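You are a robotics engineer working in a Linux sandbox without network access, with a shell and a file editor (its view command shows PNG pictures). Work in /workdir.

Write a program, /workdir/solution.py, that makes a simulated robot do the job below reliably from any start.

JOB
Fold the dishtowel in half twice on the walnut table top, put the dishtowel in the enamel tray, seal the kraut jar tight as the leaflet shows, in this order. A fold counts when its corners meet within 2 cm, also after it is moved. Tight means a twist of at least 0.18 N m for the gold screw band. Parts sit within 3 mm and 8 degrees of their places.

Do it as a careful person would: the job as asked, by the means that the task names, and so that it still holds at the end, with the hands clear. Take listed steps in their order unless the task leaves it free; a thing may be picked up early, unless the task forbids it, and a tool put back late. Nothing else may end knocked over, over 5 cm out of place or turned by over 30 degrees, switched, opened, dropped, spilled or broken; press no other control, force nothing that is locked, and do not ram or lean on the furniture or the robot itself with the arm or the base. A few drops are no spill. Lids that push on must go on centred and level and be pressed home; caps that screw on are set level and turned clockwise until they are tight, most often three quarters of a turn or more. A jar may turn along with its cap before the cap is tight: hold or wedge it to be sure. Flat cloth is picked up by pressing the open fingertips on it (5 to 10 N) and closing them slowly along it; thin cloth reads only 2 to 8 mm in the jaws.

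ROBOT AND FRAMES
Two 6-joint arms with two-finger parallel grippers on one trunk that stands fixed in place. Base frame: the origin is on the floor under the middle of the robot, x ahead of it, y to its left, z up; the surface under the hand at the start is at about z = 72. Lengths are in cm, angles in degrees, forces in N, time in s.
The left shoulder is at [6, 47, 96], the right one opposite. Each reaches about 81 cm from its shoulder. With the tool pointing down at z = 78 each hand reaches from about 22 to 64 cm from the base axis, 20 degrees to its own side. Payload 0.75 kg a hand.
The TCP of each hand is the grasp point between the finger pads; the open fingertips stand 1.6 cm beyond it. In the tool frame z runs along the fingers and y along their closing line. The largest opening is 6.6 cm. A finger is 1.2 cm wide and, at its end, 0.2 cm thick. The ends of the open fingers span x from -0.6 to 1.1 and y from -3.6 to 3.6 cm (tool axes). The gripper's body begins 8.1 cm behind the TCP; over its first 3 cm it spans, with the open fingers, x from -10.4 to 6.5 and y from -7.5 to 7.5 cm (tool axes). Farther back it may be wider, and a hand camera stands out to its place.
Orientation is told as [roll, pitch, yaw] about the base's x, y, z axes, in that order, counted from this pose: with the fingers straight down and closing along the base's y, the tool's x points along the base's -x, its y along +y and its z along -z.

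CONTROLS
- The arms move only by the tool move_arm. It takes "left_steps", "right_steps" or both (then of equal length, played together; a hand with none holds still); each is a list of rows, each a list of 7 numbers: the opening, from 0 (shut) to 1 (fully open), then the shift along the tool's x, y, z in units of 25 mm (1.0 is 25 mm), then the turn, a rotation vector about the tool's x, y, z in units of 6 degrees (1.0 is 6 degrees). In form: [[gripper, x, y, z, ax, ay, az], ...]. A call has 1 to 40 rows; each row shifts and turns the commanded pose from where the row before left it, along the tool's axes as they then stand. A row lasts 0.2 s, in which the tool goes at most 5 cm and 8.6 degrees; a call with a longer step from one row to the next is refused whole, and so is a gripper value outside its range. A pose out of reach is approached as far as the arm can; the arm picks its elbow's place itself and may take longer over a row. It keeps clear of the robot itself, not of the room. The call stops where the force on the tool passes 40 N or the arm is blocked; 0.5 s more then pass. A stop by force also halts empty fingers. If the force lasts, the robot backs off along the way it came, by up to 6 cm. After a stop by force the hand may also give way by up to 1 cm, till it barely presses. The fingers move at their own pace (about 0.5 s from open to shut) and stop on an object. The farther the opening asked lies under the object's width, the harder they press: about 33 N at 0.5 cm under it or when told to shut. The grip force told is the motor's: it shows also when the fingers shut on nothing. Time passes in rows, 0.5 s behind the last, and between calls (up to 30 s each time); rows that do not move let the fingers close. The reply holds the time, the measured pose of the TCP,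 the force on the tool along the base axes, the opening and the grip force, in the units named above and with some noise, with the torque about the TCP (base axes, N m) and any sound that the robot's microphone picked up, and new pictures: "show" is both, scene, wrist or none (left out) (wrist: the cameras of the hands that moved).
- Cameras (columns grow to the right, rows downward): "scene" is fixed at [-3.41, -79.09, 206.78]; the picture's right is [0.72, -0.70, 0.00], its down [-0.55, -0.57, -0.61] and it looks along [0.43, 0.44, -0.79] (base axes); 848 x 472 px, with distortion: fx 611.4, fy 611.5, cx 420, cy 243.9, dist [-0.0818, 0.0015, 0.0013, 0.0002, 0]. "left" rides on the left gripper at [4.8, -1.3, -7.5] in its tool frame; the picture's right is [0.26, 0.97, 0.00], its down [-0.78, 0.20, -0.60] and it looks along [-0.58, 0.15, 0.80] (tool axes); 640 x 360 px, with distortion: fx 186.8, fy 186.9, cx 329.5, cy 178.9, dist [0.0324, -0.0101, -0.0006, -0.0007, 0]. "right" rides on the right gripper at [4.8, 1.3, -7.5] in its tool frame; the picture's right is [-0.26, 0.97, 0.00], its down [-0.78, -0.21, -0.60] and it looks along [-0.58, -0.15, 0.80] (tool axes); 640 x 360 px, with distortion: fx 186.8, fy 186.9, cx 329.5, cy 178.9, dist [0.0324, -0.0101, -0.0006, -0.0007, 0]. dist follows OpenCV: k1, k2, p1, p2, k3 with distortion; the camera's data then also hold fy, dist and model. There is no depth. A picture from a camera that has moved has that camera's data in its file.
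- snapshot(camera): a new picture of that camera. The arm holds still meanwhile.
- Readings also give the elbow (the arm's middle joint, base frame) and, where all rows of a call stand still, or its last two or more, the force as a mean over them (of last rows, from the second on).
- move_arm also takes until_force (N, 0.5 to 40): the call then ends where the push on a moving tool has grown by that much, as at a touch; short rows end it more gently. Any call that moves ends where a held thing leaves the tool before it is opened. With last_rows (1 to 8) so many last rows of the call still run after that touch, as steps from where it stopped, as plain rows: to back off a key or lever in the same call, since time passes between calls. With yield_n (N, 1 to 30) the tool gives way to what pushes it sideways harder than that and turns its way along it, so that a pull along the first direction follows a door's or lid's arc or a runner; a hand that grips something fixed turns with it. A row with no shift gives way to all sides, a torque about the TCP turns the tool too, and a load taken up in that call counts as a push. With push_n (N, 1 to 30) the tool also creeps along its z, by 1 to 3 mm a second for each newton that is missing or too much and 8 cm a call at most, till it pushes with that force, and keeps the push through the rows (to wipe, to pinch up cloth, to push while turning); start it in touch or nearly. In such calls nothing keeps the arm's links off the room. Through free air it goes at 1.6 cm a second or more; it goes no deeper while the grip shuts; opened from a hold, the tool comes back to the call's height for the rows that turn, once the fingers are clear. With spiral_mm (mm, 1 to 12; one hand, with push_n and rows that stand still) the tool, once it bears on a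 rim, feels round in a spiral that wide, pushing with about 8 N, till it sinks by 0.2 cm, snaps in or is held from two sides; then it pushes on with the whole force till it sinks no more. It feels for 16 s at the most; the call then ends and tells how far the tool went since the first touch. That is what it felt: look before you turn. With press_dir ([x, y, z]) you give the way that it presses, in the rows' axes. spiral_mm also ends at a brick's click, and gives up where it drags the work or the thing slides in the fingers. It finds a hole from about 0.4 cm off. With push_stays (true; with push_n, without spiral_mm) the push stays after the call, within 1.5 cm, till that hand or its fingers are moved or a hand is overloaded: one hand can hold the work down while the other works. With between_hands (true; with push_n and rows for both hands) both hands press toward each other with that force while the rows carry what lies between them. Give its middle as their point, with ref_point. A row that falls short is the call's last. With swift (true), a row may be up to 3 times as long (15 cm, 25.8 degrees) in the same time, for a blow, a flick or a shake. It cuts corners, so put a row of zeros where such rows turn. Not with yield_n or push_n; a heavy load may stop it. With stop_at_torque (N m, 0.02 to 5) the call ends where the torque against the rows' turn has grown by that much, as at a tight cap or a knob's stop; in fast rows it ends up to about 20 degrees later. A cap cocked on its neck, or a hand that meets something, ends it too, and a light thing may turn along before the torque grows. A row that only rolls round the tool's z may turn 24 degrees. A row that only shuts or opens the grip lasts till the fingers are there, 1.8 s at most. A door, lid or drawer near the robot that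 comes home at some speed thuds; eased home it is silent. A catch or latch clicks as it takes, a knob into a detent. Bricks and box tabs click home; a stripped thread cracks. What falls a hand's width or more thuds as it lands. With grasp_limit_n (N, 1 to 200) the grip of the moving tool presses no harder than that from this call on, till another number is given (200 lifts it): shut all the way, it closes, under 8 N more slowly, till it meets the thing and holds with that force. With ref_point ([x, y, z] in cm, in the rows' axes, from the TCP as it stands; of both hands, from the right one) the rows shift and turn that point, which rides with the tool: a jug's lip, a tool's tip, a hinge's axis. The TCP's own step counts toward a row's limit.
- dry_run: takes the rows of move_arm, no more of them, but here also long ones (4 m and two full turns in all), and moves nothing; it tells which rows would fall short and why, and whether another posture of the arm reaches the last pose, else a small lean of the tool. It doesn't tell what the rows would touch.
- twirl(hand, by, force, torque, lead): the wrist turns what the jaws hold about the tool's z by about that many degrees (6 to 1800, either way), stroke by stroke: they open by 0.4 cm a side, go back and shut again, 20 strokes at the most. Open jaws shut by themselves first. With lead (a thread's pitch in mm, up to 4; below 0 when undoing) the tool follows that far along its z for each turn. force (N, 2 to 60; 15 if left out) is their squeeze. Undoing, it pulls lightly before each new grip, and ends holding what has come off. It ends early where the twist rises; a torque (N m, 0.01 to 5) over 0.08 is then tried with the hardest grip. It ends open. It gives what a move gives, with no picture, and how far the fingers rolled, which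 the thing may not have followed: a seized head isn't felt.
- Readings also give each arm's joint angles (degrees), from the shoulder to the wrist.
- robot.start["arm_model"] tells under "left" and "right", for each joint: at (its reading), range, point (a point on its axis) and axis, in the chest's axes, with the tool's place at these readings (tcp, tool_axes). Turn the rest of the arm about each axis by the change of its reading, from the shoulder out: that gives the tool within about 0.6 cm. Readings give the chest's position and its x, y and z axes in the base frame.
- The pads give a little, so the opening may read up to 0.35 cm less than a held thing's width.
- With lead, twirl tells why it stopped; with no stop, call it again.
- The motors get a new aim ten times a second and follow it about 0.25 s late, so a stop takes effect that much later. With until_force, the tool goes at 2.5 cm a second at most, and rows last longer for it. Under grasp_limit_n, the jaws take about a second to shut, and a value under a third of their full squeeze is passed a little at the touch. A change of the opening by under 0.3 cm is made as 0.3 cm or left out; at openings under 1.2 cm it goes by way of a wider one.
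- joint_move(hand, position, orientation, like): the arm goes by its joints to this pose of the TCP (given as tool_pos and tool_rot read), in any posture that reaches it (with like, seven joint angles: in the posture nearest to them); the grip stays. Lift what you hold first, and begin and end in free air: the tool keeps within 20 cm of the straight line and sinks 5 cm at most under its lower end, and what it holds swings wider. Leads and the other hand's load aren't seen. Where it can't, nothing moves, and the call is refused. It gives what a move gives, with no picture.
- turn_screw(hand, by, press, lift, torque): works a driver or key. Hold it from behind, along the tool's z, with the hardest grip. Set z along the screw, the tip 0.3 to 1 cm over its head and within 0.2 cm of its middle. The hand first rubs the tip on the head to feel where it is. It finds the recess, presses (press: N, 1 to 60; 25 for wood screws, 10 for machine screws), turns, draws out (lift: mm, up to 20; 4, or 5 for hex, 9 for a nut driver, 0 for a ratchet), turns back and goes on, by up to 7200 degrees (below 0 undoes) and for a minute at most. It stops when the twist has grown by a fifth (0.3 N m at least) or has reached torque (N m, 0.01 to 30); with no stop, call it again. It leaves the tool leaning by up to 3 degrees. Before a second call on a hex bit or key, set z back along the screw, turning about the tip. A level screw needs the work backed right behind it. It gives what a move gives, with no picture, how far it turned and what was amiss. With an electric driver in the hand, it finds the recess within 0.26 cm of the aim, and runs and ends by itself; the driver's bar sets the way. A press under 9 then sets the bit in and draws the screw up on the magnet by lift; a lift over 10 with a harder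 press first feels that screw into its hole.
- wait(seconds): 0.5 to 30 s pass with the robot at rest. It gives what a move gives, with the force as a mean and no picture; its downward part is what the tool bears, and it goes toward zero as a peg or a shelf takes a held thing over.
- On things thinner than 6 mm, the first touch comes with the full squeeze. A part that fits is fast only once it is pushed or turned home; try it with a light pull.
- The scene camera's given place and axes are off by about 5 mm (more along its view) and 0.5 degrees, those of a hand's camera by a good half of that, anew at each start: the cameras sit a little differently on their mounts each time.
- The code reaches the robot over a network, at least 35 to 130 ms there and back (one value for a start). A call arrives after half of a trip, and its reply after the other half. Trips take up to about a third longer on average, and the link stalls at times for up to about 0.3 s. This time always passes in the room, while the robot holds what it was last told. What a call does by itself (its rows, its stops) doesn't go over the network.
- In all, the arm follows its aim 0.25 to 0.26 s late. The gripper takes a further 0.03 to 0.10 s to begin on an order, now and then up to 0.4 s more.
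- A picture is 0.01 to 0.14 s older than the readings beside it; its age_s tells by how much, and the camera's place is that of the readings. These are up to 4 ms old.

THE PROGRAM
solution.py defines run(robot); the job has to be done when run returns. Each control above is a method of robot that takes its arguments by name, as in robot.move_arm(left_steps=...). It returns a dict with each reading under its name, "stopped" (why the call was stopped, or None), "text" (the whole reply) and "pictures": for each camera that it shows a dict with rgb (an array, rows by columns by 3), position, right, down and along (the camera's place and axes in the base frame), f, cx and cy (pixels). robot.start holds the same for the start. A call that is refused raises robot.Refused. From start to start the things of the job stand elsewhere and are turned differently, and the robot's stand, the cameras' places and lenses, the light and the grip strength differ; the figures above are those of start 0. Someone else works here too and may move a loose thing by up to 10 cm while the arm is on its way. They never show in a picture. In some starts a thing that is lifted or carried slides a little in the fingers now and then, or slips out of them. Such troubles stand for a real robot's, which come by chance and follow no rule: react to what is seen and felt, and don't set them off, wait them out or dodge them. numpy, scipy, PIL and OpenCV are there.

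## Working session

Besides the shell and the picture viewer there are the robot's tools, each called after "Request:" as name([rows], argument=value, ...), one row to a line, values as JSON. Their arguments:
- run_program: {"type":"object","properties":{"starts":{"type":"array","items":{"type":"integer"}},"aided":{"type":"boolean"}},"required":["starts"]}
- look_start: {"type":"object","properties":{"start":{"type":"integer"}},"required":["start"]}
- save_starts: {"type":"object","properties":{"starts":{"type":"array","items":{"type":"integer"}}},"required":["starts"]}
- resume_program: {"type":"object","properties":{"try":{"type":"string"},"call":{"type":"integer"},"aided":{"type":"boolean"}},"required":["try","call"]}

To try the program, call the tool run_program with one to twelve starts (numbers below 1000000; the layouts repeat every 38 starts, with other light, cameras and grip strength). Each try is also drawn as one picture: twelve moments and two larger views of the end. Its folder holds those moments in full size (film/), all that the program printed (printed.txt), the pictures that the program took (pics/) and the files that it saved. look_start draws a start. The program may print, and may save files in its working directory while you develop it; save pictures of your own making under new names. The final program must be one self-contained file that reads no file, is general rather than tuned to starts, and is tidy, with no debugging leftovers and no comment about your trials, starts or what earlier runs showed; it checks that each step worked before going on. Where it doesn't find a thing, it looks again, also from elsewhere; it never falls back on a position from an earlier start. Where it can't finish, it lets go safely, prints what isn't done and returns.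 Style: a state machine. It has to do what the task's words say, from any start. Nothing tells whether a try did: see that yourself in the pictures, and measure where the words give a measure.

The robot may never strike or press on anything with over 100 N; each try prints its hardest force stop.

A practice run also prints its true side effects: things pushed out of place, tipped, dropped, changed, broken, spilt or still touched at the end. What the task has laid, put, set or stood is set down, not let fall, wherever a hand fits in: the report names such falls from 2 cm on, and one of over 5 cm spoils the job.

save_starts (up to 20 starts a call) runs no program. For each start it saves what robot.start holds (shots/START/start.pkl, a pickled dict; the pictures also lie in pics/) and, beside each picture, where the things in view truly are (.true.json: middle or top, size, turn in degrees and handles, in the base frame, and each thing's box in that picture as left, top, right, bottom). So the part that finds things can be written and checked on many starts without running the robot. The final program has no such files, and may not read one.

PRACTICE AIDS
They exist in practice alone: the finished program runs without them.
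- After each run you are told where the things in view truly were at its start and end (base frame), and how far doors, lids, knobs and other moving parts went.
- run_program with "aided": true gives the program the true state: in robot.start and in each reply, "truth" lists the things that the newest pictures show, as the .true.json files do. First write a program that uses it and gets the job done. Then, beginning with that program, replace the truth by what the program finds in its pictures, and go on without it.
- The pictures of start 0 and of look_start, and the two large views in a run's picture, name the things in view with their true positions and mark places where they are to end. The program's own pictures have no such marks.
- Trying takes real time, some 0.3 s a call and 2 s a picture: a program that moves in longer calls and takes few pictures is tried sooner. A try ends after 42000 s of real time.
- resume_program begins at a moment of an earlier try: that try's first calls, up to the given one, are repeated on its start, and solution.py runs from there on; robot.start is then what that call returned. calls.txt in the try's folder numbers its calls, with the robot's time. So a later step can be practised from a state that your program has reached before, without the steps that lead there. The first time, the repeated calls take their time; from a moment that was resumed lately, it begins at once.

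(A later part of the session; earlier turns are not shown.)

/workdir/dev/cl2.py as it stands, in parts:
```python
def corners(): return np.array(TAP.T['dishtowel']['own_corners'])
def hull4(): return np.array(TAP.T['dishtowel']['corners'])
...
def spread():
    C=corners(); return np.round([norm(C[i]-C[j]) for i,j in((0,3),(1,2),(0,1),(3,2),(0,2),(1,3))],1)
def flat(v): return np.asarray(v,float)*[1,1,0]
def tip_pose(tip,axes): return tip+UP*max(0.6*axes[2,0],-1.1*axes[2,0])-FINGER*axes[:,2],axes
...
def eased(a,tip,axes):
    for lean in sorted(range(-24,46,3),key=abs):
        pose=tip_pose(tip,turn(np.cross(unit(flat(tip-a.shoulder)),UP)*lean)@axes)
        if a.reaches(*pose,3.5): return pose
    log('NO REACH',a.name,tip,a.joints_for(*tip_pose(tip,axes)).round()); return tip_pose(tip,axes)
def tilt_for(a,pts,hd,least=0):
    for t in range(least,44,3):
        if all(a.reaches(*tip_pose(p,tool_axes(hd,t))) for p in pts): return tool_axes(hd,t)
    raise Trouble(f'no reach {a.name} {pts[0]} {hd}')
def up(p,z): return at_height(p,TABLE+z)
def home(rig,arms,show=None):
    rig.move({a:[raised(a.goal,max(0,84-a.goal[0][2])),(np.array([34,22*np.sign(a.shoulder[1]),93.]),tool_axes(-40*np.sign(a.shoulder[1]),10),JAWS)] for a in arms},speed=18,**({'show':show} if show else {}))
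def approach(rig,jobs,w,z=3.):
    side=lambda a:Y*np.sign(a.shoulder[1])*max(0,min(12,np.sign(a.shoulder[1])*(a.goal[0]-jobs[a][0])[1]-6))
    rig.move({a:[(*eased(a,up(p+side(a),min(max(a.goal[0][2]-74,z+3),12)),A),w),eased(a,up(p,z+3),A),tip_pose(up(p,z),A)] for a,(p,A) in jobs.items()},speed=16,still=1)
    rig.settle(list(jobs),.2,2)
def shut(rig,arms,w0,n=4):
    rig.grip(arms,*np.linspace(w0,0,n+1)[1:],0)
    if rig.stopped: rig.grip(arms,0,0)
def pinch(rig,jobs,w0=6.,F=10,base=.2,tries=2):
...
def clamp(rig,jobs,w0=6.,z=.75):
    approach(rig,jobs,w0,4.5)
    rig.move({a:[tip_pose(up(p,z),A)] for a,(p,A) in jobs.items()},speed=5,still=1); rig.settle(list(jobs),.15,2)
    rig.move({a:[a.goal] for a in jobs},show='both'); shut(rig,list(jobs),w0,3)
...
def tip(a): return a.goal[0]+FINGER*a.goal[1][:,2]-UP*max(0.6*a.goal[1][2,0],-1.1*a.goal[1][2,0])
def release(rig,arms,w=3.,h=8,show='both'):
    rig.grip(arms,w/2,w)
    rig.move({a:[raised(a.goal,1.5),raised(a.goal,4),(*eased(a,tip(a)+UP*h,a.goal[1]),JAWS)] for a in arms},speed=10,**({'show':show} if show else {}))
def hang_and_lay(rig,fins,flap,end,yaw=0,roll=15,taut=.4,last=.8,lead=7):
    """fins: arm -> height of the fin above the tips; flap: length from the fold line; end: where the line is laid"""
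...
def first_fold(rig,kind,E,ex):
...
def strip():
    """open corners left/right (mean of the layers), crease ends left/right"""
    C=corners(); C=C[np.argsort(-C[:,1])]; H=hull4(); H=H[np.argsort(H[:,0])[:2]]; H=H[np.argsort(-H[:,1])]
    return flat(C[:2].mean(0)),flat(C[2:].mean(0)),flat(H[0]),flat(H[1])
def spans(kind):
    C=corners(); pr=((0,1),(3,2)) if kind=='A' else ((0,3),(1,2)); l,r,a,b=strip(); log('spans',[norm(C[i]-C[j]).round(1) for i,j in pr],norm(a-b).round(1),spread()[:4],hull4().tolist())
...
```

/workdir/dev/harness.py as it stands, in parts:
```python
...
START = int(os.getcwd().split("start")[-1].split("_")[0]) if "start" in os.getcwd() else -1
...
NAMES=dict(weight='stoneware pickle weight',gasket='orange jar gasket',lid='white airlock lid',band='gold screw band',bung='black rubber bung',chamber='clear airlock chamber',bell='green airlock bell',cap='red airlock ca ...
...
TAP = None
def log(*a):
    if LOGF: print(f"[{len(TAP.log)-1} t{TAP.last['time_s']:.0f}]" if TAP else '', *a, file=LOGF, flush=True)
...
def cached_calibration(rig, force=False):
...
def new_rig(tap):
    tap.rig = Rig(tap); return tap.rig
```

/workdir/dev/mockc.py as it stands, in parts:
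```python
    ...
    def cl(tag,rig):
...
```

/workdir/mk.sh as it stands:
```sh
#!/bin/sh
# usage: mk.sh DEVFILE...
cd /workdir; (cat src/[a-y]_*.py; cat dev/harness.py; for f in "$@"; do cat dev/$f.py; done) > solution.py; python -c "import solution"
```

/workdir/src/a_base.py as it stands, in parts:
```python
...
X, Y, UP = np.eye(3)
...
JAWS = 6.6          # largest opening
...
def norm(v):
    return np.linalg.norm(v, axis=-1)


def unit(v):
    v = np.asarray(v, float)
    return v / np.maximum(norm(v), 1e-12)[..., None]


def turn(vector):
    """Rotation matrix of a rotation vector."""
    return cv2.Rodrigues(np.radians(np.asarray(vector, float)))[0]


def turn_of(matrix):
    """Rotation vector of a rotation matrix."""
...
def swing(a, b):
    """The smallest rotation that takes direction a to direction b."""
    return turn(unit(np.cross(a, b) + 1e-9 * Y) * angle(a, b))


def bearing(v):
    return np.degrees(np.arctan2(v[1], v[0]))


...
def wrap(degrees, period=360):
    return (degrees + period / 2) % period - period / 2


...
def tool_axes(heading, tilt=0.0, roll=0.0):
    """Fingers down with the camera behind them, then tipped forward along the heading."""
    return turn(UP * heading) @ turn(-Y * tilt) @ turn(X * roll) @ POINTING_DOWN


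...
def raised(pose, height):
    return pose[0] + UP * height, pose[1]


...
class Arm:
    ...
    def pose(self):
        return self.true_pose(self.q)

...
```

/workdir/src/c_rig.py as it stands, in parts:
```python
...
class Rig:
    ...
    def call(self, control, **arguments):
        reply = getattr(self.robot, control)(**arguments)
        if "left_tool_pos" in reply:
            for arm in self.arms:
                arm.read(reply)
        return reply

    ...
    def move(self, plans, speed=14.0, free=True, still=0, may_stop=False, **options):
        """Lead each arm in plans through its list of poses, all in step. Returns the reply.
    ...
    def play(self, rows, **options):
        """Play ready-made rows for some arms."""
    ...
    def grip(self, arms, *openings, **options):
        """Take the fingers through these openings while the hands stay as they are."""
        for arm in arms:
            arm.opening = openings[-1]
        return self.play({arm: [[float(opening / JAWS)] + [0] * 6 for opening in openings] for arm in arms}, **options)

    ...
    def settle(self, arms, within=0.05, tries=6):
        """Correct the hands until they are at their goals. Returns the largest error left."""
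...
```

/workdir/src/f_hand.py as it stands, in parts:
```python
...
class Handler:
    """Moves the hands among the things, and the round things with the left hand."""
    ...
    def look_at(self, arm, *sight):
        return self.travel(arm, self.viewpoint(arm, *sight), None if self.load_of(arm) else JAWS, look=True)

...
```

```bash
cd /workdir && ls runs | cut -d_ -f1 | uniq -c | tr '\n' ';'; echo; for d in runs/015_start*; do echo "== $d"; grep -E "end2" $d/log.txt | cut -c1-230; done;  for d in runs/018_start*; do echo "== $d"; grep -E "test|lift|after" $d/log.txt | cut -c1-230; done | head -60
```

```text
      1 003;      3 004;      8 005;      6 006;      6 007;      3 008;      4 009;      2 010;      1 011;      2 012;      8 013;      8 014;      8 015;      1 016;      8 017;      8 018;      8 019;     12 020;      6 021;      6 022;      5 023;     12 024;
== runs/015_start10
[30 t70] end2 l[35.0, 37.8, 97.5] w6.59 Fz-1 r[37.0, -23.4, 88.6] w6.59 Fz-8 | [[30.2, -0.1, 72.1], [37.7, -12.7, 72.1], [42.2, -5.5, 72.1], [41.0, -5.7, 72.3]] 76.0
== runs/015_start13
== runs/015_start14
[26 t61] end2 l[35.1, 37.9, 97.7] w6.59 Fz-1 r[36.9, -14.9, 89.1] w6.59 Fz-9 | [[39.6, 4.8, 72.1], [41.9, 2.9, 72.1], [41.0, 0.1, 72.1], [41.5, 2.8, 72.3]] 75.0
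== runs/015_start3
[26 t58] end2 l[35.1, 37.8, 97.6] w6.59 Fz-2 r[35.9, -14.0, 89.0] w6.58 Fz-8 | [[31.6, 8.3, 72.1], [34.6, -2.8, 72.1], [42.5, 4.1, 72.1], [40.6, 4.3, 72.2]] 76.7
== runs/015_start4
[32 t74] end2 l[35.0, 37.7, 97.7] w6.59 Fz-1 r[36.0, -13.6, 89.1] w6.55 Fz-9 | [[41.0, 4.2, 72.1], [41.1, 3.0, 72.1], [44.0, 1.9, 72.1], [41.2, 2.4, 72.5]] 75.8
== runs/015_start5
[32 t66] end2 l[35.0, 38.0, 97.4] w6.6 Fz-2 r[35.3, -14.4, 88.9] w6.58 Fz-8 | [[40.5, 5.0, 72.1], [42.0, 3.2, 72.2], [43.4, 2.7, 72.1], [41.7, 2.3, 72.7]] 75.4
== runs/015_start6
== runs/015_start8
[30 t77] end2 l[34.7, 38.1, 97.0] w6.6 Fz-1 r[40.1, -24.5, 88.6] w6.6 Fz-8 | [[43.8, -5.4, 72.1], [40.3, -9.9, 72.1], [38.8, -10.6, 72.3], [46.9, -6.6, 72.1]] 75.1
== runs/018_start10
[7 t18] lift l[45.5, 5.3, 77.1] w0.18 Fz-6 r[45.5, -24.9, 76.5] w0.18 Fz-9 | [[33.8, 11.0, 72.1], [33.5, -29.2, 72.1], [58.0, -30.0, 72.1], [56.9, 10.0, 72.1]] 77.3
[13 t29] test d 3 0.3
[15 t34]    STOP stopped in row 3 (left hand): the force on the tool passed its limit at 40 N (the readings are from after the stop); the commanded pose is now the mea
[17 t37]    STOP stopped in row 4 (left hand): the force on the tool passed its limit at 58 N (the readings are from after the stop); the commanded pose is now the mea
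[18 t39]    STOP stopped in row 5 (left hand): the force on the tool passed its limit at 49 N (the readings are from after the stop); the commanded pose is now the mea
[19 t40]    STOP stopped in row 6 (left hand): the force on the tool passed its limit at 40 N (the readings are from after the stop); the commanded pose is now the mea
[20 t42]    STOP stopped in row 6 (left hand): the force on the tool passed its limit at 47 N (the readings are from after the stop); the commanded pose is now the mea
[21 t44]    STOP stopped in row 6 (left hand): the force on the tool passed its limit at 40 N (the readings are from after the stop); the commanded pose is now the mea
[23 t47] after l[41.5, 7.5, 87.1] w6.59 Fz-6 r[40.2, -28.4, 81.5] w6.59 Fz-8 | [[41.4, 9.6, 72.1], [42.7, -30.5, 72.1], [42.9, -30.5, 72.4], [42.2, 8.4, 72.2]] 73.8
[23 t47] test d 5 0.3
[28 t56]    STOP stopped in row 8 (left hand): the force on the tool passed its limit at 54 N (the readings are from after the stop); the commanded pose is now the mea
[29 t57]    STOP stopped in row 5 (left hand): the force on the tool passed its limit at 55 N (the readings are from after the stop); the commanded pose is now the mea
[30 t58]    STOP stopped in row 5 (left hand): the force on the tool passed its limit at 50 N (the readings are from after the stop); the commanded pose is now the mea
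[34 t65] after l[38.3, 6.3, 81.8] w6.59 Fz-7 r[39.2, -27.4, 81.4] w6.59 Fz-8 | [[41.6, 8.4, 72.1], [41.8, -29.0, 72.2], [43.2, -31.3, 72.4], [42.5, 6.8, 72.3]] 73.9
== runs/018_start13
[6 t17] lift l[40.6, 10.3, 77.0] w0.21 Fz-6 r[40.6, -20.0, 76.7] w0.21 Fz-7 | [[28.6, 15.8, 72.1], [28.4, -24.5, 72.1], [52.4, -25.4, 72.1], [51.7, 14.8, 72.1]] 77.1
[12 t29] test d 4 0.3
[15 t35]    STOP stopped in row 5 (left hand): the force on the tool passed its limit at 40 N (the readings are from after the stop); the commanded pose is now the mea
[20 t45] after l[38.2, 13.3, 81.5] w6.59 Fz-6 r[38.1, -22.6, 81.6] w6.59 Fz-8 | [[40.1, 15.1, 72.1], [40.2, -23.8, 72.1], [41.0, -24.9, 72.1], [41.1, 14.4, 72.1]] 73.9
[20 t45] test d 2.5 0.3
[28 t59] after l[39.3, 13.7, 81.3] w6.59 Fz-7 r[39.1, -23.4, 81.2] w6.59 Fz-7 | [[40.8, 16.1, 72.1], [39.9, -23.6, 72.1], [41.7, -24.4, 72.1], [41.4, 13.7, 72.1]] 74.0
== runs/018_start14
[7 t23] lift l[47.0, 14.1, 77.0] w0.22 Fz-1 r[46.9, -16.3, 76.5] w0.0 Fz0 | [[35.6, 20.1, 72.1], [33.9, -20.2, 72.1], [59.9, -21.5, 72.1], [58.8, 18.7, 72.1]] 77.5
== runs/018_start3
[7 t23] lift l[45.4, 15.4, 76.7] w0.21 Fz-7 r[45.6, -15.0, 76.9] w0.19 Fz-8 | [[33.4, 20.9, 72.1], [33.8, -19.3, 72.1], [57.5, -20.2, 72.1], [57.1, 20.0, 72.1]] 77.2
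[13 t34] test x 3 0.3
[23 t52] after l[39.4, 18.8, 81.8] w6.59 Fz-9 r[39.9, -17.9, 81.8] w6.58 Fz-6 | [[39.6, 21.1, 72.1], [40.2, -18.7, 72.1], [40.3, -20.1, 72.2], [40.0, 19.7, 72.3]] 73.9
[23 t52] test x 4.5 0.3
[32 t68] after l[36.2, 18.8, 81.4] w6.59 Fz-8 r[36.4, -18.0, 81.3] w6.59 Fz-7 | [[37.7, 21.2, 72.9], [39.6, -17.9, 72.1], [39.2, -19.4, 72.3], [38.6, 19.8, 72.1]] 73.9
== runs/018_start4
[7 t20] lift l[45.5, 15.4, 76.9] w0.21 Fz-8 r[45.7, -14.7, 77.1] w0.21 Fz-7 | [[33.5, 20.9, 72.1], [34.0, -19.4, 72.1], [57.6, -20.3, 72.1], [57.3, 19.9, 72.1]] 77.1
[13 t31] test x 2 0.3
[21 t46] after l[40.4, 18.8, 81.4] w6.59 Fz-7 r[41.0, -18.1, 81.2] w6.57 Fz-7 | [[40.5, 21.0, 72.1], [42.5, -18.5, 72.1], [42.1, -20.0, 72.2], [41.2, 19.5, 72.3]] 73.8
[21 t46] test x 3 0.3
[29 t61] after l[38.9, 18.8, 81.3] w6.59 Fz-8 r[40.2, -18.0, 81.3] w6.55 Fz-7 | [[41.1, 20.6, 72.2], [40.5, -18.7, 72.1], [41.7, -19.5, 72.3], [43.1, 18.4, 72.1]] 73.9
== runs/018_start5
[6 t17] lift l[43.3, 15.0, 77.0] w0.2 Fz-6 r[44.4, -14.8, 76.7] w0.16 Fz-7 | [[31.6, 20.9, 72.1], [31.9, -19.3, 72.1], [56.7, -20.2, 72.1], [55.2, 20.0, 72.1]] 77.1
[12 t28] test y 3 0.3
[17 t40]    STOP stopped in row 11 (left hand): the force on the tool passed its limit at 47 N (the readings are from after the stop); the commanded pose is now the me
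[18 t41]    STOP stopped in row 4 (right hand): the force on the tool passed its limit at 46 N (the readings are from after the stop); the commanded pose is now the me
[23 t48] after l[38.0, 18.8, 81.5] w6.6 Fz-7 r[40.7, -18.3, 81.6] w6.6 Fz-8 | [[39.4, 22.6, 72.1], [41.0, -17.0, 72.1], [44.3, -16.6, 72.1], [40.6, 21.2, 72.2]] 74.4
[23 t48] test y 4.5 0.3
[28 t56]    STOP stopped in row 3 (right hand): the force on the tool passed its limit at 48 N (the readings are from after the stop); the commanded pose is now the me
[33 t65] after l[37.9, 19.1, 81.5] w6.6 Fz-7 r[41.6, -13.3, 81.6] w6.58 Fz-7 | [[40.5, 22.3, 72.3], [40.7, -15.8, 72.1], [43.9, -14.7, 72.3], [41.2, 21.5, 72.5]] 74.4
== runs/018_start6
[7 t13] lift l[45.8, 9.6, 77.0] w0.23 Fz-7 r[47.3, -20.5, 76.8] w0.2 Fz-7 | [[34.7, 14.5, 72.1], [35.4, -25.5, 72.1], [59.6, -25.5, 72.1], [57.0, 14.6, 72.1]] 77.1
[13 t25] test y 2 0.3
[18 t36]    STOP stopped in row 9 (right hand): the force on the tool passed its limit at 55 N (the readings are from after the stop); the commanded pose is now the me
[23 t44] after l[39.3, 13.2, 81.7] w6.6 Fz-8 r[41.0, -25.2, 81.5] w6.6 Fz-8 | [[40.3, 14.0, 72.1], [43.5, -25.1, 72.1], [43.5, -26.5, 72.8], [42.3, 12.9, 72.1]] 74.1
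[23 t44] test y 3 0.3
[28 t53]    STOP stopped in row 9 (right hand): the force on the tool passed its limit at 48 N (the readings are from after the stop); the commanded pose is now the me
[33 t61] after l[39.9, 11.7, 81.9] w6.58 Fz-8 r[40.6, -24.5, 81.6] w6.58 Fz-9 | [[40.7, 14.1, 72.1], [43.6, -24.7, 72.1], [43.5, -26.4, 72.3], [42.7, 12.9, 73.2]] 74.1
== runs/018_start8
[6 t17] lift l[49.0, 4.5, 77.4] w0.19 Fz-6 r[48.7, -25.7, 76.8] w0.2 Fz-7 | [[37.7, 10.4, 72.1], [35.9, -29.6, 72.1], [60.3, -31.1, 72.1], [60.5, 8.9, 72.1]] 78.2
[12 t28] test f 18 0
[18 t38] lift l[41.2, 8.7, 80.4] w0.36 Fz-8 r[40.2, -28.9, 80.1] w0.24 Fz-8 | [[41.3, 10.0, 78.3], [46.8, -27.7, 72.1], [39.1, -31.1, 75.8], [41.5, 8.1, 76.4]] 80.1
[21 t48] after l[41.1, 8.8, 82.0] w6.6 Fz-8 r[40.2, -28.9, 81.8] w6.6 Fz-9 | [[41.2, 10.1, 72.3], [46.8, -27.7, 72.1], [39.1, -30.5, 72.1], [44.7, 8.0, 72.1]] 75.0
[21 t48] test f 28 0
[25 t53]    STOP stopped in row 1 (right hand): the force on the tool passed its limit at 50 N (the readings are from after the stop); the commanded pose is now the me
```

```bash
cd /workdir && cat dev/mockc.py dev/sm.sh; cat src/b_view.py | head -150; for s in 8 14; do grep -vE "SOUND" runs/019_start$s/log.txt | tail -5 | cut -c1-220; done
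```

```text
import sys; sys.argv,arg=sys.argv[:1],sys.argv[1]
from mock import *
def install(F,kind):
    T=F.T['dishtowel']; F.bodies={'jar':Body('jar',[0,0,0])}; F.hold=None
    ma=Fake.move_arm
    def cl(tag,rig):
        t=S.TAP.T['dishtowel']; L,R=rig.arms; m=(S.tip(L)+S.tip(R))/2; W,H=(14,20) if kind=='A' else (19.2,15)
        P=lambda *xy:[[m[0]+x,m[1]+y,72.1] for x,y in xy]
        if tag=='dragged': C=np.array(t['own_corners']); t['own_corners']=(C+[m[0]+10.5-C[:,0].mean(),m[1]-C[:,1].mean(),0]).tolist()
        if tag=='end1': t['own_corners']=P((W-1.5,H),(W-1.5,-H),(W-1.5,-H),(W-1.5,H)); t['corners']=P((W-1.5,H),(W-1.5,-H),(-1.5,-H),(-1.5,H))
        if tag=='pulled':
            D=S.PLAN[S.START][2]
            for k in('own_corners','corners'): C=np.array(t[k]); C[:,0]-=D; C[:,1]-=np.sign(C[:,1]-C[:,1].mean())*2; t[k]=C.tolist()
        if tag=='end2': w=7.4 if kind=='A' else 10; t['own_corners']=P(*[(H-3,w*S.sg)]*4); t['corners']=P((H-3,w),(H-3,-w),(-2,-w),(-2,w))
        if tag=='clamped': S.sg=np.sign(S.tip(L)[0]-S.tip(R)[0])
        S.log(tag,[a.pose[0].round() for a in rig.arms])
    S.cl=cl
def move_arm(s,show=None,**k):
    moved=[a for a in s.arms if a.name+'_steps' in k]; n=len(k[moved[0].name+'_steps'])
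    for i in range(n):
        for a in moved:
            row=k[a.name+'_steps'][i]; p,R=a.command; a.command=p+R@np.array(row[1:4])*2.5,R@turn(np.array(row[4:])*6); q=a.inverse(*a.command,a.q); a.q=q; a.width=max(row[0]*JAWS,.3)
            if np.any(q<a.limits[:,0])or np.any(q>a.limits[:,1]) or norm(a.forward(q)[0]-a.command[0])>.1: s.bad.append((len(S.TAP.log),a.name,q.round(),a.command[0].round()))
        sc=Scene(); sc.boxes={}; sc.mind_hand(s.arms[0].command); P=hand_points(1.)[0]@s.arms[1].command[1].T+s.arms[1].command[0]; g=sc.gaps(P).min()+1.5
        if g<s.minroom[0]: s.minroom=(round(g,1),len(S.TAP.log))
    for a in moved: b=getattr(S.TAP.rig,a.name); a.q=b.joints_for(*b.goal,a.q)
    s.t+=.2*n+.6; r=s.reply([a.name for a in moved] if show else ()); return r
Fake.move_arm=move_arm
for n in eval(arg):
    F=setup(n); S.START=n; S.LOGF=open(f'/tmp/mock{n}.txt','w'); S.TAP=S.Tap(F); install(F,S.PLAN[n][0])
    try: S.experiment(S.TAP); o='ok'
    except Exception as e: S.log(traceback.format_exc()); o=repr(e)
    S.LOGF.close(); L=open(f'/tmp/mock{n}.txt').read()
    print(n,S.PLAN[n],o,'t%.0f'%F.t,'gap',F.minroom,'bad',len(F.bad),F.bad[:1],'noreach',L.count('NO REACH'),flush=True)
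#!/bin/sh
# sm.sh RUN PATTERN STARTS...
r=$1; p=$2; shift 2
for s in "$@"; do echo "== $s"; grep -E "$p" /workdir/runs/${r}_start$s/log.txt | sed -E 's/^\[([0-9]+) t[0-9]+\]/\1/; s/\], \[/|/g; s/, / /g; s/np.float64//g; s/ 72\.[0-3]([]|])/\1/g' | cut -c1-${W:-170}; done


# ---------------------------------------------------------------- pictures and calibration

COLOURS = {
    "weight": (120, 140, 178), "gasket": (215, 92, 45), "lid": (222, 220, 214), "band": (190, 155, 55),
    "bung": (30, 29, 29), "chamber": (168, 200, 226), "bell": (55, 135, 72), "cap": (210, 48, 42),
    "jar": (118, 136, 104), "board": (212, 175, 118), "towel": (55, 112, 116), "wood": (104, 70, 56),
}


@functools.cache
def colour_table():
    """For every colour, the chances of the materials, each seen in shade, light and glare."""
    def tone(rgb):
        level = np.log(rgb + 14.0)
        return np.stack([(level[..., 0] - level[..., 1]) / 0.06, (level[..., 2] - level[..., 1]) / 0.05,
                         level.mean(-1) / 0.16], -1).astype(np.float32)

    cube = tone(np.indices((52, 52, 52)).reshape(3, -1).T * 5 + 2)
    table = []
    for name, colour in COLOURS.items():
        glares = {"bung": (0, 0.01, 0.03), "wood": (0, 0.02, 0.05, 0.12, 0.3, 0.7)}.get(name, (0, 0.01, 0.04, 0.12, 0.3))
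        looks = [np.minimum(gain * (np.divide(colour, 255) ** 2.2 * light + glare), 1) ** (1 / 2.2) * 255
                 for gain in (0.6, 1, 1.8, 3) for light in (0.2, 0.5, 1) for glare in glares]
        chance = sum((1 + np.sum((cube - look) ** 2, 1) / 4) ** -4 for look in tone(np.array(looks)))
        table.append(chance / len(looks) * (3 if name == "wood" else 1))
    return dict(zip(COLOURS, (table / (np.sum(table, 0) + 1e-5)).reshape(-1, 52, 52, 52).astype(np.float32)))


def camera_axes(picture):
    u, _, vt = np.linalg.svd(np.array([picture["right"], picture["down"], picture["along"]]).T)
    return u @ vt


class View:
    """A picture with the true pose of its camera."""

    def __init__(self, picture, arm=None):
        self.rgb = np.ascontiguousarray(picture["rgb"])
        self.size = np.array(self.rgb.shape[1::-1])
        self.lens = np.array([[picture["f"], 0, picture["cx"]],
                              [0, picture.get("fy", picture["f"]), picture["cy"]], [0, 0, 1.0]])
        self.distortion = np.array(picture.get("dist", np.zeros(5)), float)
        self.eye, self.axes = np.array(picture["position"], float), camera_axes(picture)
        self.arm = arm
        self.open = np.ones(self.rgb.shape[:2], np.uint8)       # where no finger is in the way
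        if arm:
            self.q, self.width = arm.q.copy(), arm.width
            self.locate()

    def locate(self):
        self.tool = self.arm.true_pose(self.q)
        self.eye, self.axes = self.arm.camera_pose(self.q)
        self.open[:] = 1
        for side in (1, -1):
            self.mask_finger(self.tool, self.width, side)

    def mask_finger(self, tool, width, side):
        corners = (FINGER_SECTIONS + Y * width / 2) * [1, side, 1] @ tool[1].T + tool[0]
        for piece in zip(corners, corners[1:]):
            self.mask(np.vstack(piece))

    def mask(self, points):
        outline = cv2.convexHull(np.clip(self.project(points), -3000, 3000).astype(np.int32))
        cv2.fillConvexPoly(self.open, outline, 0)
        cv2.polylines(self.open, [outline], True, 0, 4)

    def project(self, points):
        local = (points - self.eye) @ self.axes
        depth = np.maximum(local[..., 2], 0.1 * norm(local) + 1e-6)
        x, y = local[..., 0] / depth, local[..., 1] / depth
        k1, k2, p1, p2, k3 = self.distortion
        r = np.minimum(x * x + y * y, 4.5)
        radial = 1 + r * (k1 + r * (k2 + r * k3))
        bent = np.stack([x * radial + 2 * p1 * x * y + p2 * (r + 2 * x * x),
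                         y * radial + 2 * p2 * x * y + p1 * (r + 2 * y * y)], -1)
        return bent * np.diag(self.lens)[:2] + self.lens[:2, 2]

    def flow(self, points):
        """How the points move in the picture for a shift along each axis."""
        return (self.project(points + 0.01 * np.eye(3)[:, None]) - self.project(points)) / 0.01

    def rays(self, pixels):
        pixels = np.asarray(pixels, float)
        flat = cv2.undistortPointsIter(pixels.reshape(-1, 1, 2), self.lens, self.distortion,
                                       None, None, (3, 20, 1e-6)).reshape(pixels.shape)
        return unit(np.concatenate([flat, np.ones_like(flat[..., :1])], -1) @ self.axes.T)

    def on_plane(self, pixels, z):
        rays = self.rays(pixels)
        return self.eye + rays * (z - self.eye[2]) / np.minimum(rays[..., 2:], -1e-3)

    def shows(self, pixels, margin=2):
        column, row = np.moveaxis(np.clip(pixels, 0, self.size - 1).astype(int), -1, 0)
        return np.all((pixels > margin) & (pixels < self.size - 1 - margin), -1) & (self.open[row, column] > 0)

    def tones(self):
        """The picture with its shadows lifted, for finding edges."""
        return 255 * (cv2.GaussianBlur(self.rgb.astype(np.float32), (0, 0), 0.6) / 255) ** 0.7

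    def slopes(self):
        """The structure tensor of the tones."""
        dx, dy = (cv2.Sobel(self.tones, -1, k, 1 - k) / 8 for k in (1, 0))
        return np.stack([(a * b).sum(-1) for a, b in ((dx, dx), (dx, dy), (dy, dy))], -1)

    def normals(self, points, tangents):
        pixels = self.project(points)
        return pixels, unit(self.project(points + 0.01 * tangents) - pixels)[..., ::-1] * [-1, 1]

    def edginess(self, pixels, normals):
        """From 0 to 1, how clear an edge with this normal is at each pixel."""
        xx, xy, yy = np.moveaxis(self.sample(pixels, self.slopes), -1, 0)
        across = xx * normals[..., 0] ** 2 + 2 * xy * normals[..., 0] * normals[..., 1] + yy * normals[..., 1] ** 2
        strength = np.maximum(np.sqrt(np.maximum(across, 0)) - 1.5 * np.sqrt(np.maximum(xx + yy - across, 0)), 0)
        return strength / (strength + 5)

    def nearest_edges(self, pixels, normals, reach):
        """How far along its normal the nearest clear edge lies from each pixel, and its weight."""
        steps = np.arange(-reach - 1, reach + 1.01, 0.5)
        lines = pixels[:, None] + steps[:, None] * normals[:, None]
        profile = sum(self.sample(lines + side * normals[:, None, ::-1] * [-1, 1], self.tones) for side in (-1, 0, 1))
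        slope = norm(profile[:, 2:] - profile[:, :-2]) / 3
        before, here, after = slope[:, :-2], slope[:, 1:-1], slope[:, 2:]
        merit = (here > before) * (here >= after) * np.sqrt(here) * np.exp(-0.5 * (steps[2:-2] / reach) ** 2)
        best = np.arange(len(pixels)), merit.argmax(1)
        bend = np.minimum(before[best] - 2 * here[best] + after[best], -1e-6)
        offset = steps[2:-2][best[1]] + np.clip(0.25 * (before[best] - after[best]) / bend, -0.5, 0.5)
        return offset, (merit[best] > 0) * np.clip((here[best] - 2) / 15, 0, 1)

    def shades(self):
        balanced = cv2.GaussianBlur(self.rgb, (0, 0), 0.8) / self.arm.white
        return tuple(np.moveaxis(np.minimum(balanced / 5, 51).astype(np.uint8), -1, 0))

    def likeness(self, material):
        return colour_table()[material][self.shades]

    def sample(self, pixels, image=None):
        image = np.asarray(self.rgb if image is None else image, np.float32)
        grid = pixels.astype(np.float32).reshape(len(pixels), -1, 2)
        values = cv2.remap(image, grid, None, cv2.INTER_LINEAR, borderMode=cv2.BORDER_REPLICATE)
        return values.reshape(pixels.shape[:-1] + image.shape[2:])


def balance_white(arm, views):
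    """The grey fingers tell the camera's colour cast."""
    pixels = np.vstack([view.rgb[view.open == 0][::7] for view in views if view.arm is arm]).astype(float)
[23 t42]    SHORT left hand  row 1 (row 1: joint 2 at its end (1 is at the shoulder); short by 0.7 cm and 1.0 degrees)
[23 t42] press l[32.0, -11.7, 75.3] w6.32 Fz3 | [[48.6, 5.3, 72.1], [40.1, -33.8, 72.1], [39.7, -34.8, 72.2], [48.5, 3.8, 72.3]] 73.8
[25 t47]    SHORT left hand  row 1 (row 1: joint 2 at its end (1 is at the shoulder); short by 1.2 cm and 1.0 degrees)
[25 t47] missed ['left']
[27 t49] lift l[31.6, -12.1, 78.1] w6.27 Fz-7 | [[48.2, 5.6, 72.1], [39.1, -33.6, 72.1], [38.7, -34.6, 72.2], [47.9, 3.9, 72.3]] 74.0
[30 t68] high l[54.0, -0.1, 93.9] w0.32 Fz-4 r[54.1, -11.6, 93.1] w0.25 Fz3 | [[56.0, -5.5, 73.9], [55.0, -5.5, 73.9], [54.7, -7.1, 74.7], [58.0, -6.2, 75.7]] 96.1
[31 t71] mid l[44.4, -0.2, 87.2] w0.32 Fz-4 r[44.2, -11.6, 86.5] w0.25 Fz-2 | [[53.8, -6.3, 72.3], [53.2, -5.4, 72.1], [50.7, -7.5, 72.1], [53.0, -7.3, 72.2]] 89.3
[32 t74] laid l[30.6, 0.1, 75.6] w0.32 Fz6 r[30.1, -11.8, 74.8] w0.25 Fz5 | [[48.5, -6.6, 72.2], [47.7, -5.8, 72.1], [46.2, -8.1, 72.1], [46.8, -9.6, 72.1]] 77.6
[34 t82] end2 l[30.2, 0.2, 89.6] w6.59 Fz-6 r[30.1, -11.4, 88.6] w6.59 Fz-7 | [[48.5, -6.6, 72.2], [47.7, -5.9, 72.1], [46.2, -8.1, 72.1], [47.0, -9.5, 72.1]] 74.9
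[34 t82] [1.1 2.7 2.7 3.3 3.7 1.6]
```

```bash
cd /workdir
cat > dev/cl3.py <<'E'
def frame2():
    """along (toward the corners), across (toward the open side) of the packet"""
    return TAP.e, -np.cross(UP,TAP.e)
def rel(tag):
    e,n=frame2(); C=corners(); m=(C[1]+C[2])/2
    log(tag,'REL',' '.join(f"c{i}({(C[i]-m)@e:+.1f},{(C[i]-m)@n:+.1f})" for i in(0,3,1,2)),'max',spread().max(),'z',(C[[0,3,1,2],2]-72).round(1).tolist(),'top',TAP.T['dishtowel']['top_z'])
def fold2(rig,how,bias,D,ex,ey):
    L,R=rig.arms; l,r,_,_=strip(); v=unit(l-r); u=np.cross(v,UP); hd=bearing(u); edge=(l+r)/2+v*bias; crease=edge-u*14.4; spans('A')
    def pull(arms,D,z,lean=0):
        P={a:tip(a) for a in arms}; A={a:a.goal[1] for a in arms}
        rig.move({a:[eased(a,up(P[a]-u*D*t,1.2+(z-1.2)*min(1,1.5*t)) if a is L else P[a]-u*D*t,turn(np.cross(u,UP)*lean*t)@A[a]) for t in(.33,.66,1)] for a in arms},speed=5,free=False,show='both'); cl('pulled',rig); spans('A')
    if how=='H3':
        p=crease+u*2.3; q=p+u*10.9; jobs={L:(p,tilt_for(L,[up(p,0)],hd,31)),R:(q,tilt_for(R,[up(q,0)],hd))}
        way=lambda a,lift=0.,push=0.:(*tip_pose(up(jobs[a][0],.4+lift),jobs[a][1]),None,-UP*push)
        approach(rig,jobs,6.3); rig.grip([R],4.2); rig.move({a:[way(a),way(a,0,12)] for a in jobs},speed=5,free=False,still=1,may_stop=True)
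        for k in range(2):
            rig.play({a:[[w*f/JAWS]+[0]*6 for f in((.75,.5,.25,0,0) if k==0 else (0,0))] for a,w in((L,6.3),(R,4.2))})
            if not rig.stopped: break
        L.opening=R.opening=0; rig.move({a:[way(a),way(a,.7)] for a in jobs},speed=6,free=False,still=1,may_stop=True); cl('pinched',rig); spans('A')
        rig.grip([R],2.5,5.5); pull([L,R],D,2.8); q=flat(tip(R)); rig.move({L:[raised(L.goal,-1)],R:[tip_pose(up(q,.6),R.goal[1])]},speed=5,still=1,free=False,show='both'); shut(rig,[R],5.5,3); fins={L:3.1,R:3.3}
    else:
        home(rig,[R])
        if how=='H1':
            p=crease+u*2.3; pinch(rig,{L:(p,tilt_for(L,[up(p,0)],hd,32))},6.3,12,.4); cl('pinched',rig); spans('A'); pull([L],D,3.5)
            rig.move({L:[raised(L.goal,-1.7)]},speed=5,free=False); q=flat(tip(L))+u*10.8; fins={L:3.1,R:3.6}
        else:
            p=crease+u*1.2; pinch(rig,{L:(p,tilt_for(L,[up(p,0)],hd-90,6))},4.5,4,.3); pull([L],D,5,28); q=flat(tip(L))+u*11.6; fins={L:.3,R:3.}
        clamp(rig,{R:(q,tilt_for(R,[up(q,0)],hd))},6.3,.65)
    cl('clamped',rig); spans('A')
    hang_and_lay(rig,fins,20.1,np.array([ex,ey,0]),taut=.25,last=1.2,lead=4)
    release(rig,rig.arms,3); cl('end2',rig); TAP.e=X; rel('folded'); log(hull4().tolist())
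def drag(rig,a,p,vec,floor,F=3.):
    e,n=frame2(); hd=bearing(e)+90; A=tool_axes(hd); A=eased(a,up(p+vec*(vec@unit(flat(p-a.shoulder))>0),floor),A)[1]
    at=lambda q,z,f=0:(*tip_pose(up(q,floor+z),A),0,-UP*f)
    rig.move({a:[(*eased(a,up(p,max(tip(a)[2]-72,5)),A),0),at(p,2.2)]},speed=14,still=1); rig.settle([a],.12,2)
    rig.move({a:[at(p,.45),at(p,.45,F)]},speed=4,free=False,still=1,may_stop=True); p0=a.pose[0]; f0=a.force
    rig.move({a:[at(p+vec,.45,F)]},speed=2.5,free=False,still=1,may_stop=True); p1=a.pose[0]; f1=a.force
    rig.move({a:[at(p+vec,.45),at(p+vec,1.2),at(p+vec,4)]},speed=5,free=False,show='wrist',may_stop=True)
    log('drag',f"want({vec@e:+.1f},{vec@n:+.1f}) went({(p1-p0)@e:+.1f},{(p1-p0)@n:+.1f}) z{(p0-at(p,0)[0])[2]:.2f} F",f0,f1)
def correct(rig,a,floor,F,rounds=4):
    e,n=frame2(); rad=.8*e+.6*n
    for k in range(rounds):
        C=corners()*[1,1,0]; m=(C[1]+C[2])/2; e0,e3=m+.3*rad-C[0],m-.3*rad-C[3]; out=C[0]-C[3]
        if spread().max()>7: return
        if norm(e0)>.8 and out@e>1.: drag(rig,a,C[0]-e*min(out@e/2-.1,.9)-n*1.8,e0,floor,F); rel('c0')
        elif norm(e0)>.8 and out@n>1.5: drag(rig,a,C[0]-n*min(out@n/2-.1,.9)-e*1.5,e0,floor,F); rel('c0n')
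        elif norm(e3)>.6: drag(rig,a,C[3]-e*1.5-n*2,e3,floor,F); rel('c3')
        else: return
def views2(rig,h,a):
    c=corners().mean(0); e,n=frame2(); out=bearing(e+n)
    for dist,steep,hd in((15,5,out+180),(14,45,out+180)):
        try: h.look_at(a,c-(e+n)*1.5,dist,steep,hd)
        except Trouble as ex: log(ex)
def scoop(rig,a,p,d,hd,rho=30,depth=1.2,w0=6.2):
    A=turn(np.cross(d,UP)*rho)@tilt_for(a,[up(p,0)],hd,0); c=turn(np.cross(d,UP)*rho)@d
    way=lambda x,w,z=0:(*tip_pose(up(p+d*x,.3+z)+c*w/2,A),w)
    rig.move({a:[way(-2,w0,9),way(-2,w0,2)]},speed=16,still=1); rig.settle([a],.2,2)
    rig.move({a:[way(-2,w0),way(depth,w0)]},speed=4,free=False,still=1,show='wrist',may_stop=True)
    rig.move({a:[way(depth,w) for w in np.linspace(w0,0,7)[1:]]},speed=2,free=False,still=3,may_stop=True)
    if rig.stopped: rig.grip([a],0,0)
def carry(rig,h,how):
    R=rig.right; e,n=frame2(); H=hull4()*[1,1,0]; c=flat(corners().mean(0)); tray=h.scene.boxes['tray']; t=flat(tray.middle); ax=tray.axes[:,0]*np.sign(tray.axes[0,0])
    back=H[np.argsort(H@e)[:2]]; o=back[np.argmin(back@n)]; m=back.mean(0); d=e
    if how=='scoop': scoop(rig,R,m,e,bearing(e)+90); L=17.5
    if how=='pinch': p=m+e*1.9; pinch(rig,{R:(p,tilt_for(R,[up(p,0)],bearing(e)+90,3))},6.5,5,.3); L=17
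    if how=='corner': d=unit(c-o); p=o+d*2; pinch(rig,{R:(p,tilt_for(R,[up(p,0)],bearing(d)+90,3))},6.5,5,.3); L=22
    cl('taken',rig); rel('taken'); dphi=wrap(bearing(ax)-bearing(e)); T=turn(UP*dphi); p=flat(tip(R)); A=R.goal[1]; d2=T@d
    end=t-d2*(L/2-(1 if how!='corner' else 1.5)); B=T@A; V=T@swing(A[:,2],-UP)@A
    rig.move({R:[eased(R,up(p+d*x,z),turn(turn_of(T.T@V@A.T)*s)@A) for x,z,s in((.5,5,.2),(4,12,.6),(9,L+4.5,1))]},speed=8,free=False,show='both',still=1); cl('up',rig); p=tip(R)
    path=[up(end+d2*x,z) for x,z in[(L+2.5,L+4.5),(L+1,L+.5),(L-3.5,L-3),(2,4),(0,2.2)]]
    rig.move({R:[eased(R,p+(path[0]-p)*s,turn(UP*dphi*s)@T.T@V) for s in(.25,.5,.75,1)]},speed=10,free=False,still=4,show='both'); cl('over',rig)
    rig.move({R:[eased(R,q,turn(np.cross(d2,UP)*r)@V) for q,r in zip(path,(0,5,15,15,15))]},speed=8,free=False,show='both')
    release(rig,[R],3.5,9); TAP.e=ax; cl('end3',rig); rel('tray'); log('in tray',((hull4()-t)@tray.axes)[:,:2].round(1).tolist())
E
cat > dev/x9.py <<'E'
PLAN={3:('A','H1',3,0,3,'scoop'),4:('A','H1',3,.8,3,'pinch'),5:('A','H1',2,1.6,5,'corner'),6:('A','H1',4,1.2,2,'scoop'),
      13:('A','H2',4,0,3,'pinch'),14:('A','H2',5,.8,5,'scoop'),0:('A','H2',4,1.6,3,'corner'),7:('A','H2',6,1.2,2,'scoop'),
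      8:('A','H3',2,0,3,'scoop'),11:('A','H3',2,.7,5,'corner'),2:('A','H3',3,1.2,3,'pinch'),18:('A','H3',1,.4,2,'scoop')}
def experiment(tap):
    rig=new_rig(tap); scene,_=cached_calibration(rig); h=Handler(rig,scene); L,R=rig.arms; rig.call('snapshot',camera='scene')
    kind,how,D,bias,F,tr=PLAN[START]; E=tap.T[NAMES['table']]['top'][0]-34.5; log(PLAN[START],E); cy=corners()[:,1].mean()
    first_fold(rig,kind,E,max(31,E+2)+D)
    fold2(rig,how,bias,D,max(33,E+4),np.clip(cy-3,-8,-3))
    home(rig,[L]); views2(rig,h,R); correct(rig,R,0,F); views2(rig,h,R)
    carry(rig,h,tr); views2(rig,h,R); correct(rig,R,.4,F,3); views2(rig,h,R)
E
./mk.sh cl2 cl3 x9 && cd dev && sed -i "s/if tag=='clamped': S.sg=np.sign(S.tip(L)\[0\]-S.tip(R)\[0\])/if tag=='clamped': S.sg=np.sign(S.tip(L)[0]-S.tip(R)[0])\n        if tag=='end2': t['own_corners'][0][0]+=2\n        if tag=='end3': T=S.TAP.T['enamel tray']['centre']; C=np.array(t['own_corners']); t['own_corners']=(C-C.mean(0)+np.array(T)+[9,-7,0]).tolist()/" mockc.py && OMP_NUM_THREADS=1 python mockc.py "[3,4,5,6,13,14,0,7,8,11,2,18]"
```

```text
3 ('A', 'H1', 3, 0, 3, 'scoop') ok t162 gap (np.float64(0.8), 18) bad 0 [] noreach 0
4 ('A', 'H1', 3, 0.8, 3, 'pinch') KeyError('centre') t130 gap (np.float64(0.4), 18) bad 0 [] noreach 0
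5 ('A', 'H1', 2, 1.6, 5, 'corner') KeyError('enamel tray') t135 gap (np.float64(0.2), 18) bad 0 [] noreach 0
6 ('A', 'H1', 4, 1.2, 2, 'scoop') KeyError('centre') t132 gap (np.float64(0.8), 18) bad 0 [] noreach 0
13 ('A', 'H2', 4, 0, 3, 'pinch') KeyError('enamel tray') t130 gap (np.float64(1.0), 18) bad 0 [] noreach 0
14 ('A', 'H2', 5, 0.8, 5, 'scoop') KeyError('centre') t133 gap (np.float64(1.1), 18) bad 0 [] noreach 0
0 ('A', 'H2', 4, 1.6, 3, 'corner') KeyError('centre') t132 gap (np.float64(0.7), 18) bad 0 [] noreach 0
7 ('A', 'H2', 6, 1.2, 2, 'scoop') ok t163 gap (np.float64(0.5), 18) bad 0 [] noreach 0
8 ('A', 'H3', 2, 0, 3, 'scoop') KeyError('centre') t126 gap (np.float64(1.5), 13) bad 0 [] noreach 0
11 ('A', 'H3', 2, 0.7, 5, 'corner') KeyError('centre') t128 gap (np.float64(1.7), 21) bad 0 [] noreach 0
2 ('A', 'H3', 3, 1.2, 3, 'pinch') KeyError('centre') t124 gap (np.float64(2.0), 13) bad 0 [] noreach 0
18 ('A', 'H3', 1, 0.4, 2, 'scoop') KeyError('centre') t126 gap (np.float64(-1.2), 17) bad 0 [] noreach 0
```

```bash
cd /workdir/dev && sed -i "s/T=S.TAP.T\['enamel tray'\]\['centre'\]/T=S.TAP.tray/; s/if g<s.minroom\[0\]: s.minroom=(round(g,1),len(S.TAP.log))/if g<s.minroom[0]: s.minroom=(float(round(g,1)),len(S.TAP.log),[(a.command[0].round(1).tolist(),round(angle(a.command[1][:,2],-UP))) for a in s.arms],hand_points(1.)[0][sc.gaps(P).argmin()].round(1).tolist())/" mockc.py && sed -i 's/t=flat(tray.middle); ax=tray.axes\[:,0\]\*/TAP.tray=tray.middle; t=flat(tray.middle); ax=tray.axes[:,0]*/' cl3.py && cd .. && ./mk.sh cl2 cl3 x9 && cd dev && OMP_NUM_THREADS=1 python mockc.py "[3,4,5,6,13,14,0,7,8,11,2,18]"; grep -h "would meet" ../runs/02*/log.txt ../runs/019*/log.txt | cut -c1-250 | head
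```

```text
3 ('A', 'H1', 3, 0, 3, 'scoop') ok t162 gap (0.8, 18, [([30.6, -2.0, 75.6], 32), ([42.1, -1.8, 80.9], 3)], [6.7, -1.6, -7.8]) bad 0 [] noreach 0
4 ('A', 'H1', 3, 0.8, 3, 'pinch') ok t161 gap (0.4, 18, [([30.6, -1.2, 75.6], 32), ([42.0, -1.0, 81.0], 5)], [6.7, 1.6, -7.8]) bad 0 [] noreach 0
5 ('A', 'H1', 2, 1.6, 5, 'corner') ok t168 gap (0.2, 18, [([30.6, -0.5, 75.6], 32), ([41.9, -0.3, 81.0], 8)], [6.7, -1.6, -9.1]) bad 0 [] noreach 0
6 ('A', 'H1', 4, 1.2, 2, 'scoop') ok t162 gap (0.8, 18, [([30.6, -2.0, 75.6], 32), ([42.1, -1.8, 80.9], 3)], [6.7, -1.6, -7.8]) bad 0 [] noreach 0
13 ('A', 'H2', 4, 0, 3, 'pinch') ok t160 gap (1.0, 18, [([29.5, -3.4, 80.5], 30), ([41.7, -3.2, 75.5], 1)], [6.7, -1.6, -6.4]) bad 0 [] noreach 0
14 ('A', 'H2', 5, 0.8, 5, 'scoop') ok t164 gap (1.1, 18, [([29.5, -2.5, 80.4], 30), ([41.7, -2.4, 75.5], 1)], [6.7, -1.6, -6.4]) bad 0 [] noreach 0
0 ('A', 'H2', 4, 1.6, 3, 'corner') ok t168 gap (0.7, 18, [([30.0, -1.7, 80.4], 30), ([42.2, -1.6, 75.6], 3)], [6.7, 0.0, -6.4]) bad 0 [] noreach 0
7 ('A', 'H2', 6, 1.2, 2, 'scoop') ok t163 gap (0.5, 18, [([29.5, -0.6, 80.3], 30), ([41.8, -0.3, 75.0], 6)], [6.7, -1.6, -7.8]) bad 0 [] noreach 0
8 ('A', 'H3', 2, 0, 3, 'scoop') ok t158 gap (1.5, 13, [([31.7, -6.3, 70.8], 29), ([43.3, -8.7, 71.2], 3)], [6.7, -1.6, -10.5]) bad 0 [] noreach 0
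11 ('A', 'H3', 2, 0.7, 5, 'corner') ok t163 gap (1.7, 21, [([52.0, -0.4, 93.8], 37), ([51.8, -12.7, 95.6], 18)], [6.7, 1.6, -10.5]) bad 0 [] noreach 0
2 ('A', 'H3', 3, 1.2, 3, 'pinch') ok t155 gap (2.0, 13, [([32.7, -3.5, 71.0], 29), ([44.3, -5.9, 71.0], 3)], [6.7, -1.6, -10.5]) bad 0 [] noreach 0
18 ('A', 'H3', 1, 0.4, 2, 'scoop') ok t164 gap (-1.2, 17, [([31.4, 2.6, 78.3], 31), ([42.7, 3.6, 77.6], 27)], [3.5, 0.0, -17.0]) bad 0 [] noreach 0
[11 t25]    SHORT left hand  row 1 (row 1: the arm would meet the other arm; short by 0.7 cm and 1.0 degrees)
[12 t26]    SHORT left hand  row 1 (row 1: the arm would meet the other arm; short by 2.8 cm and 1.0 degrees)
```

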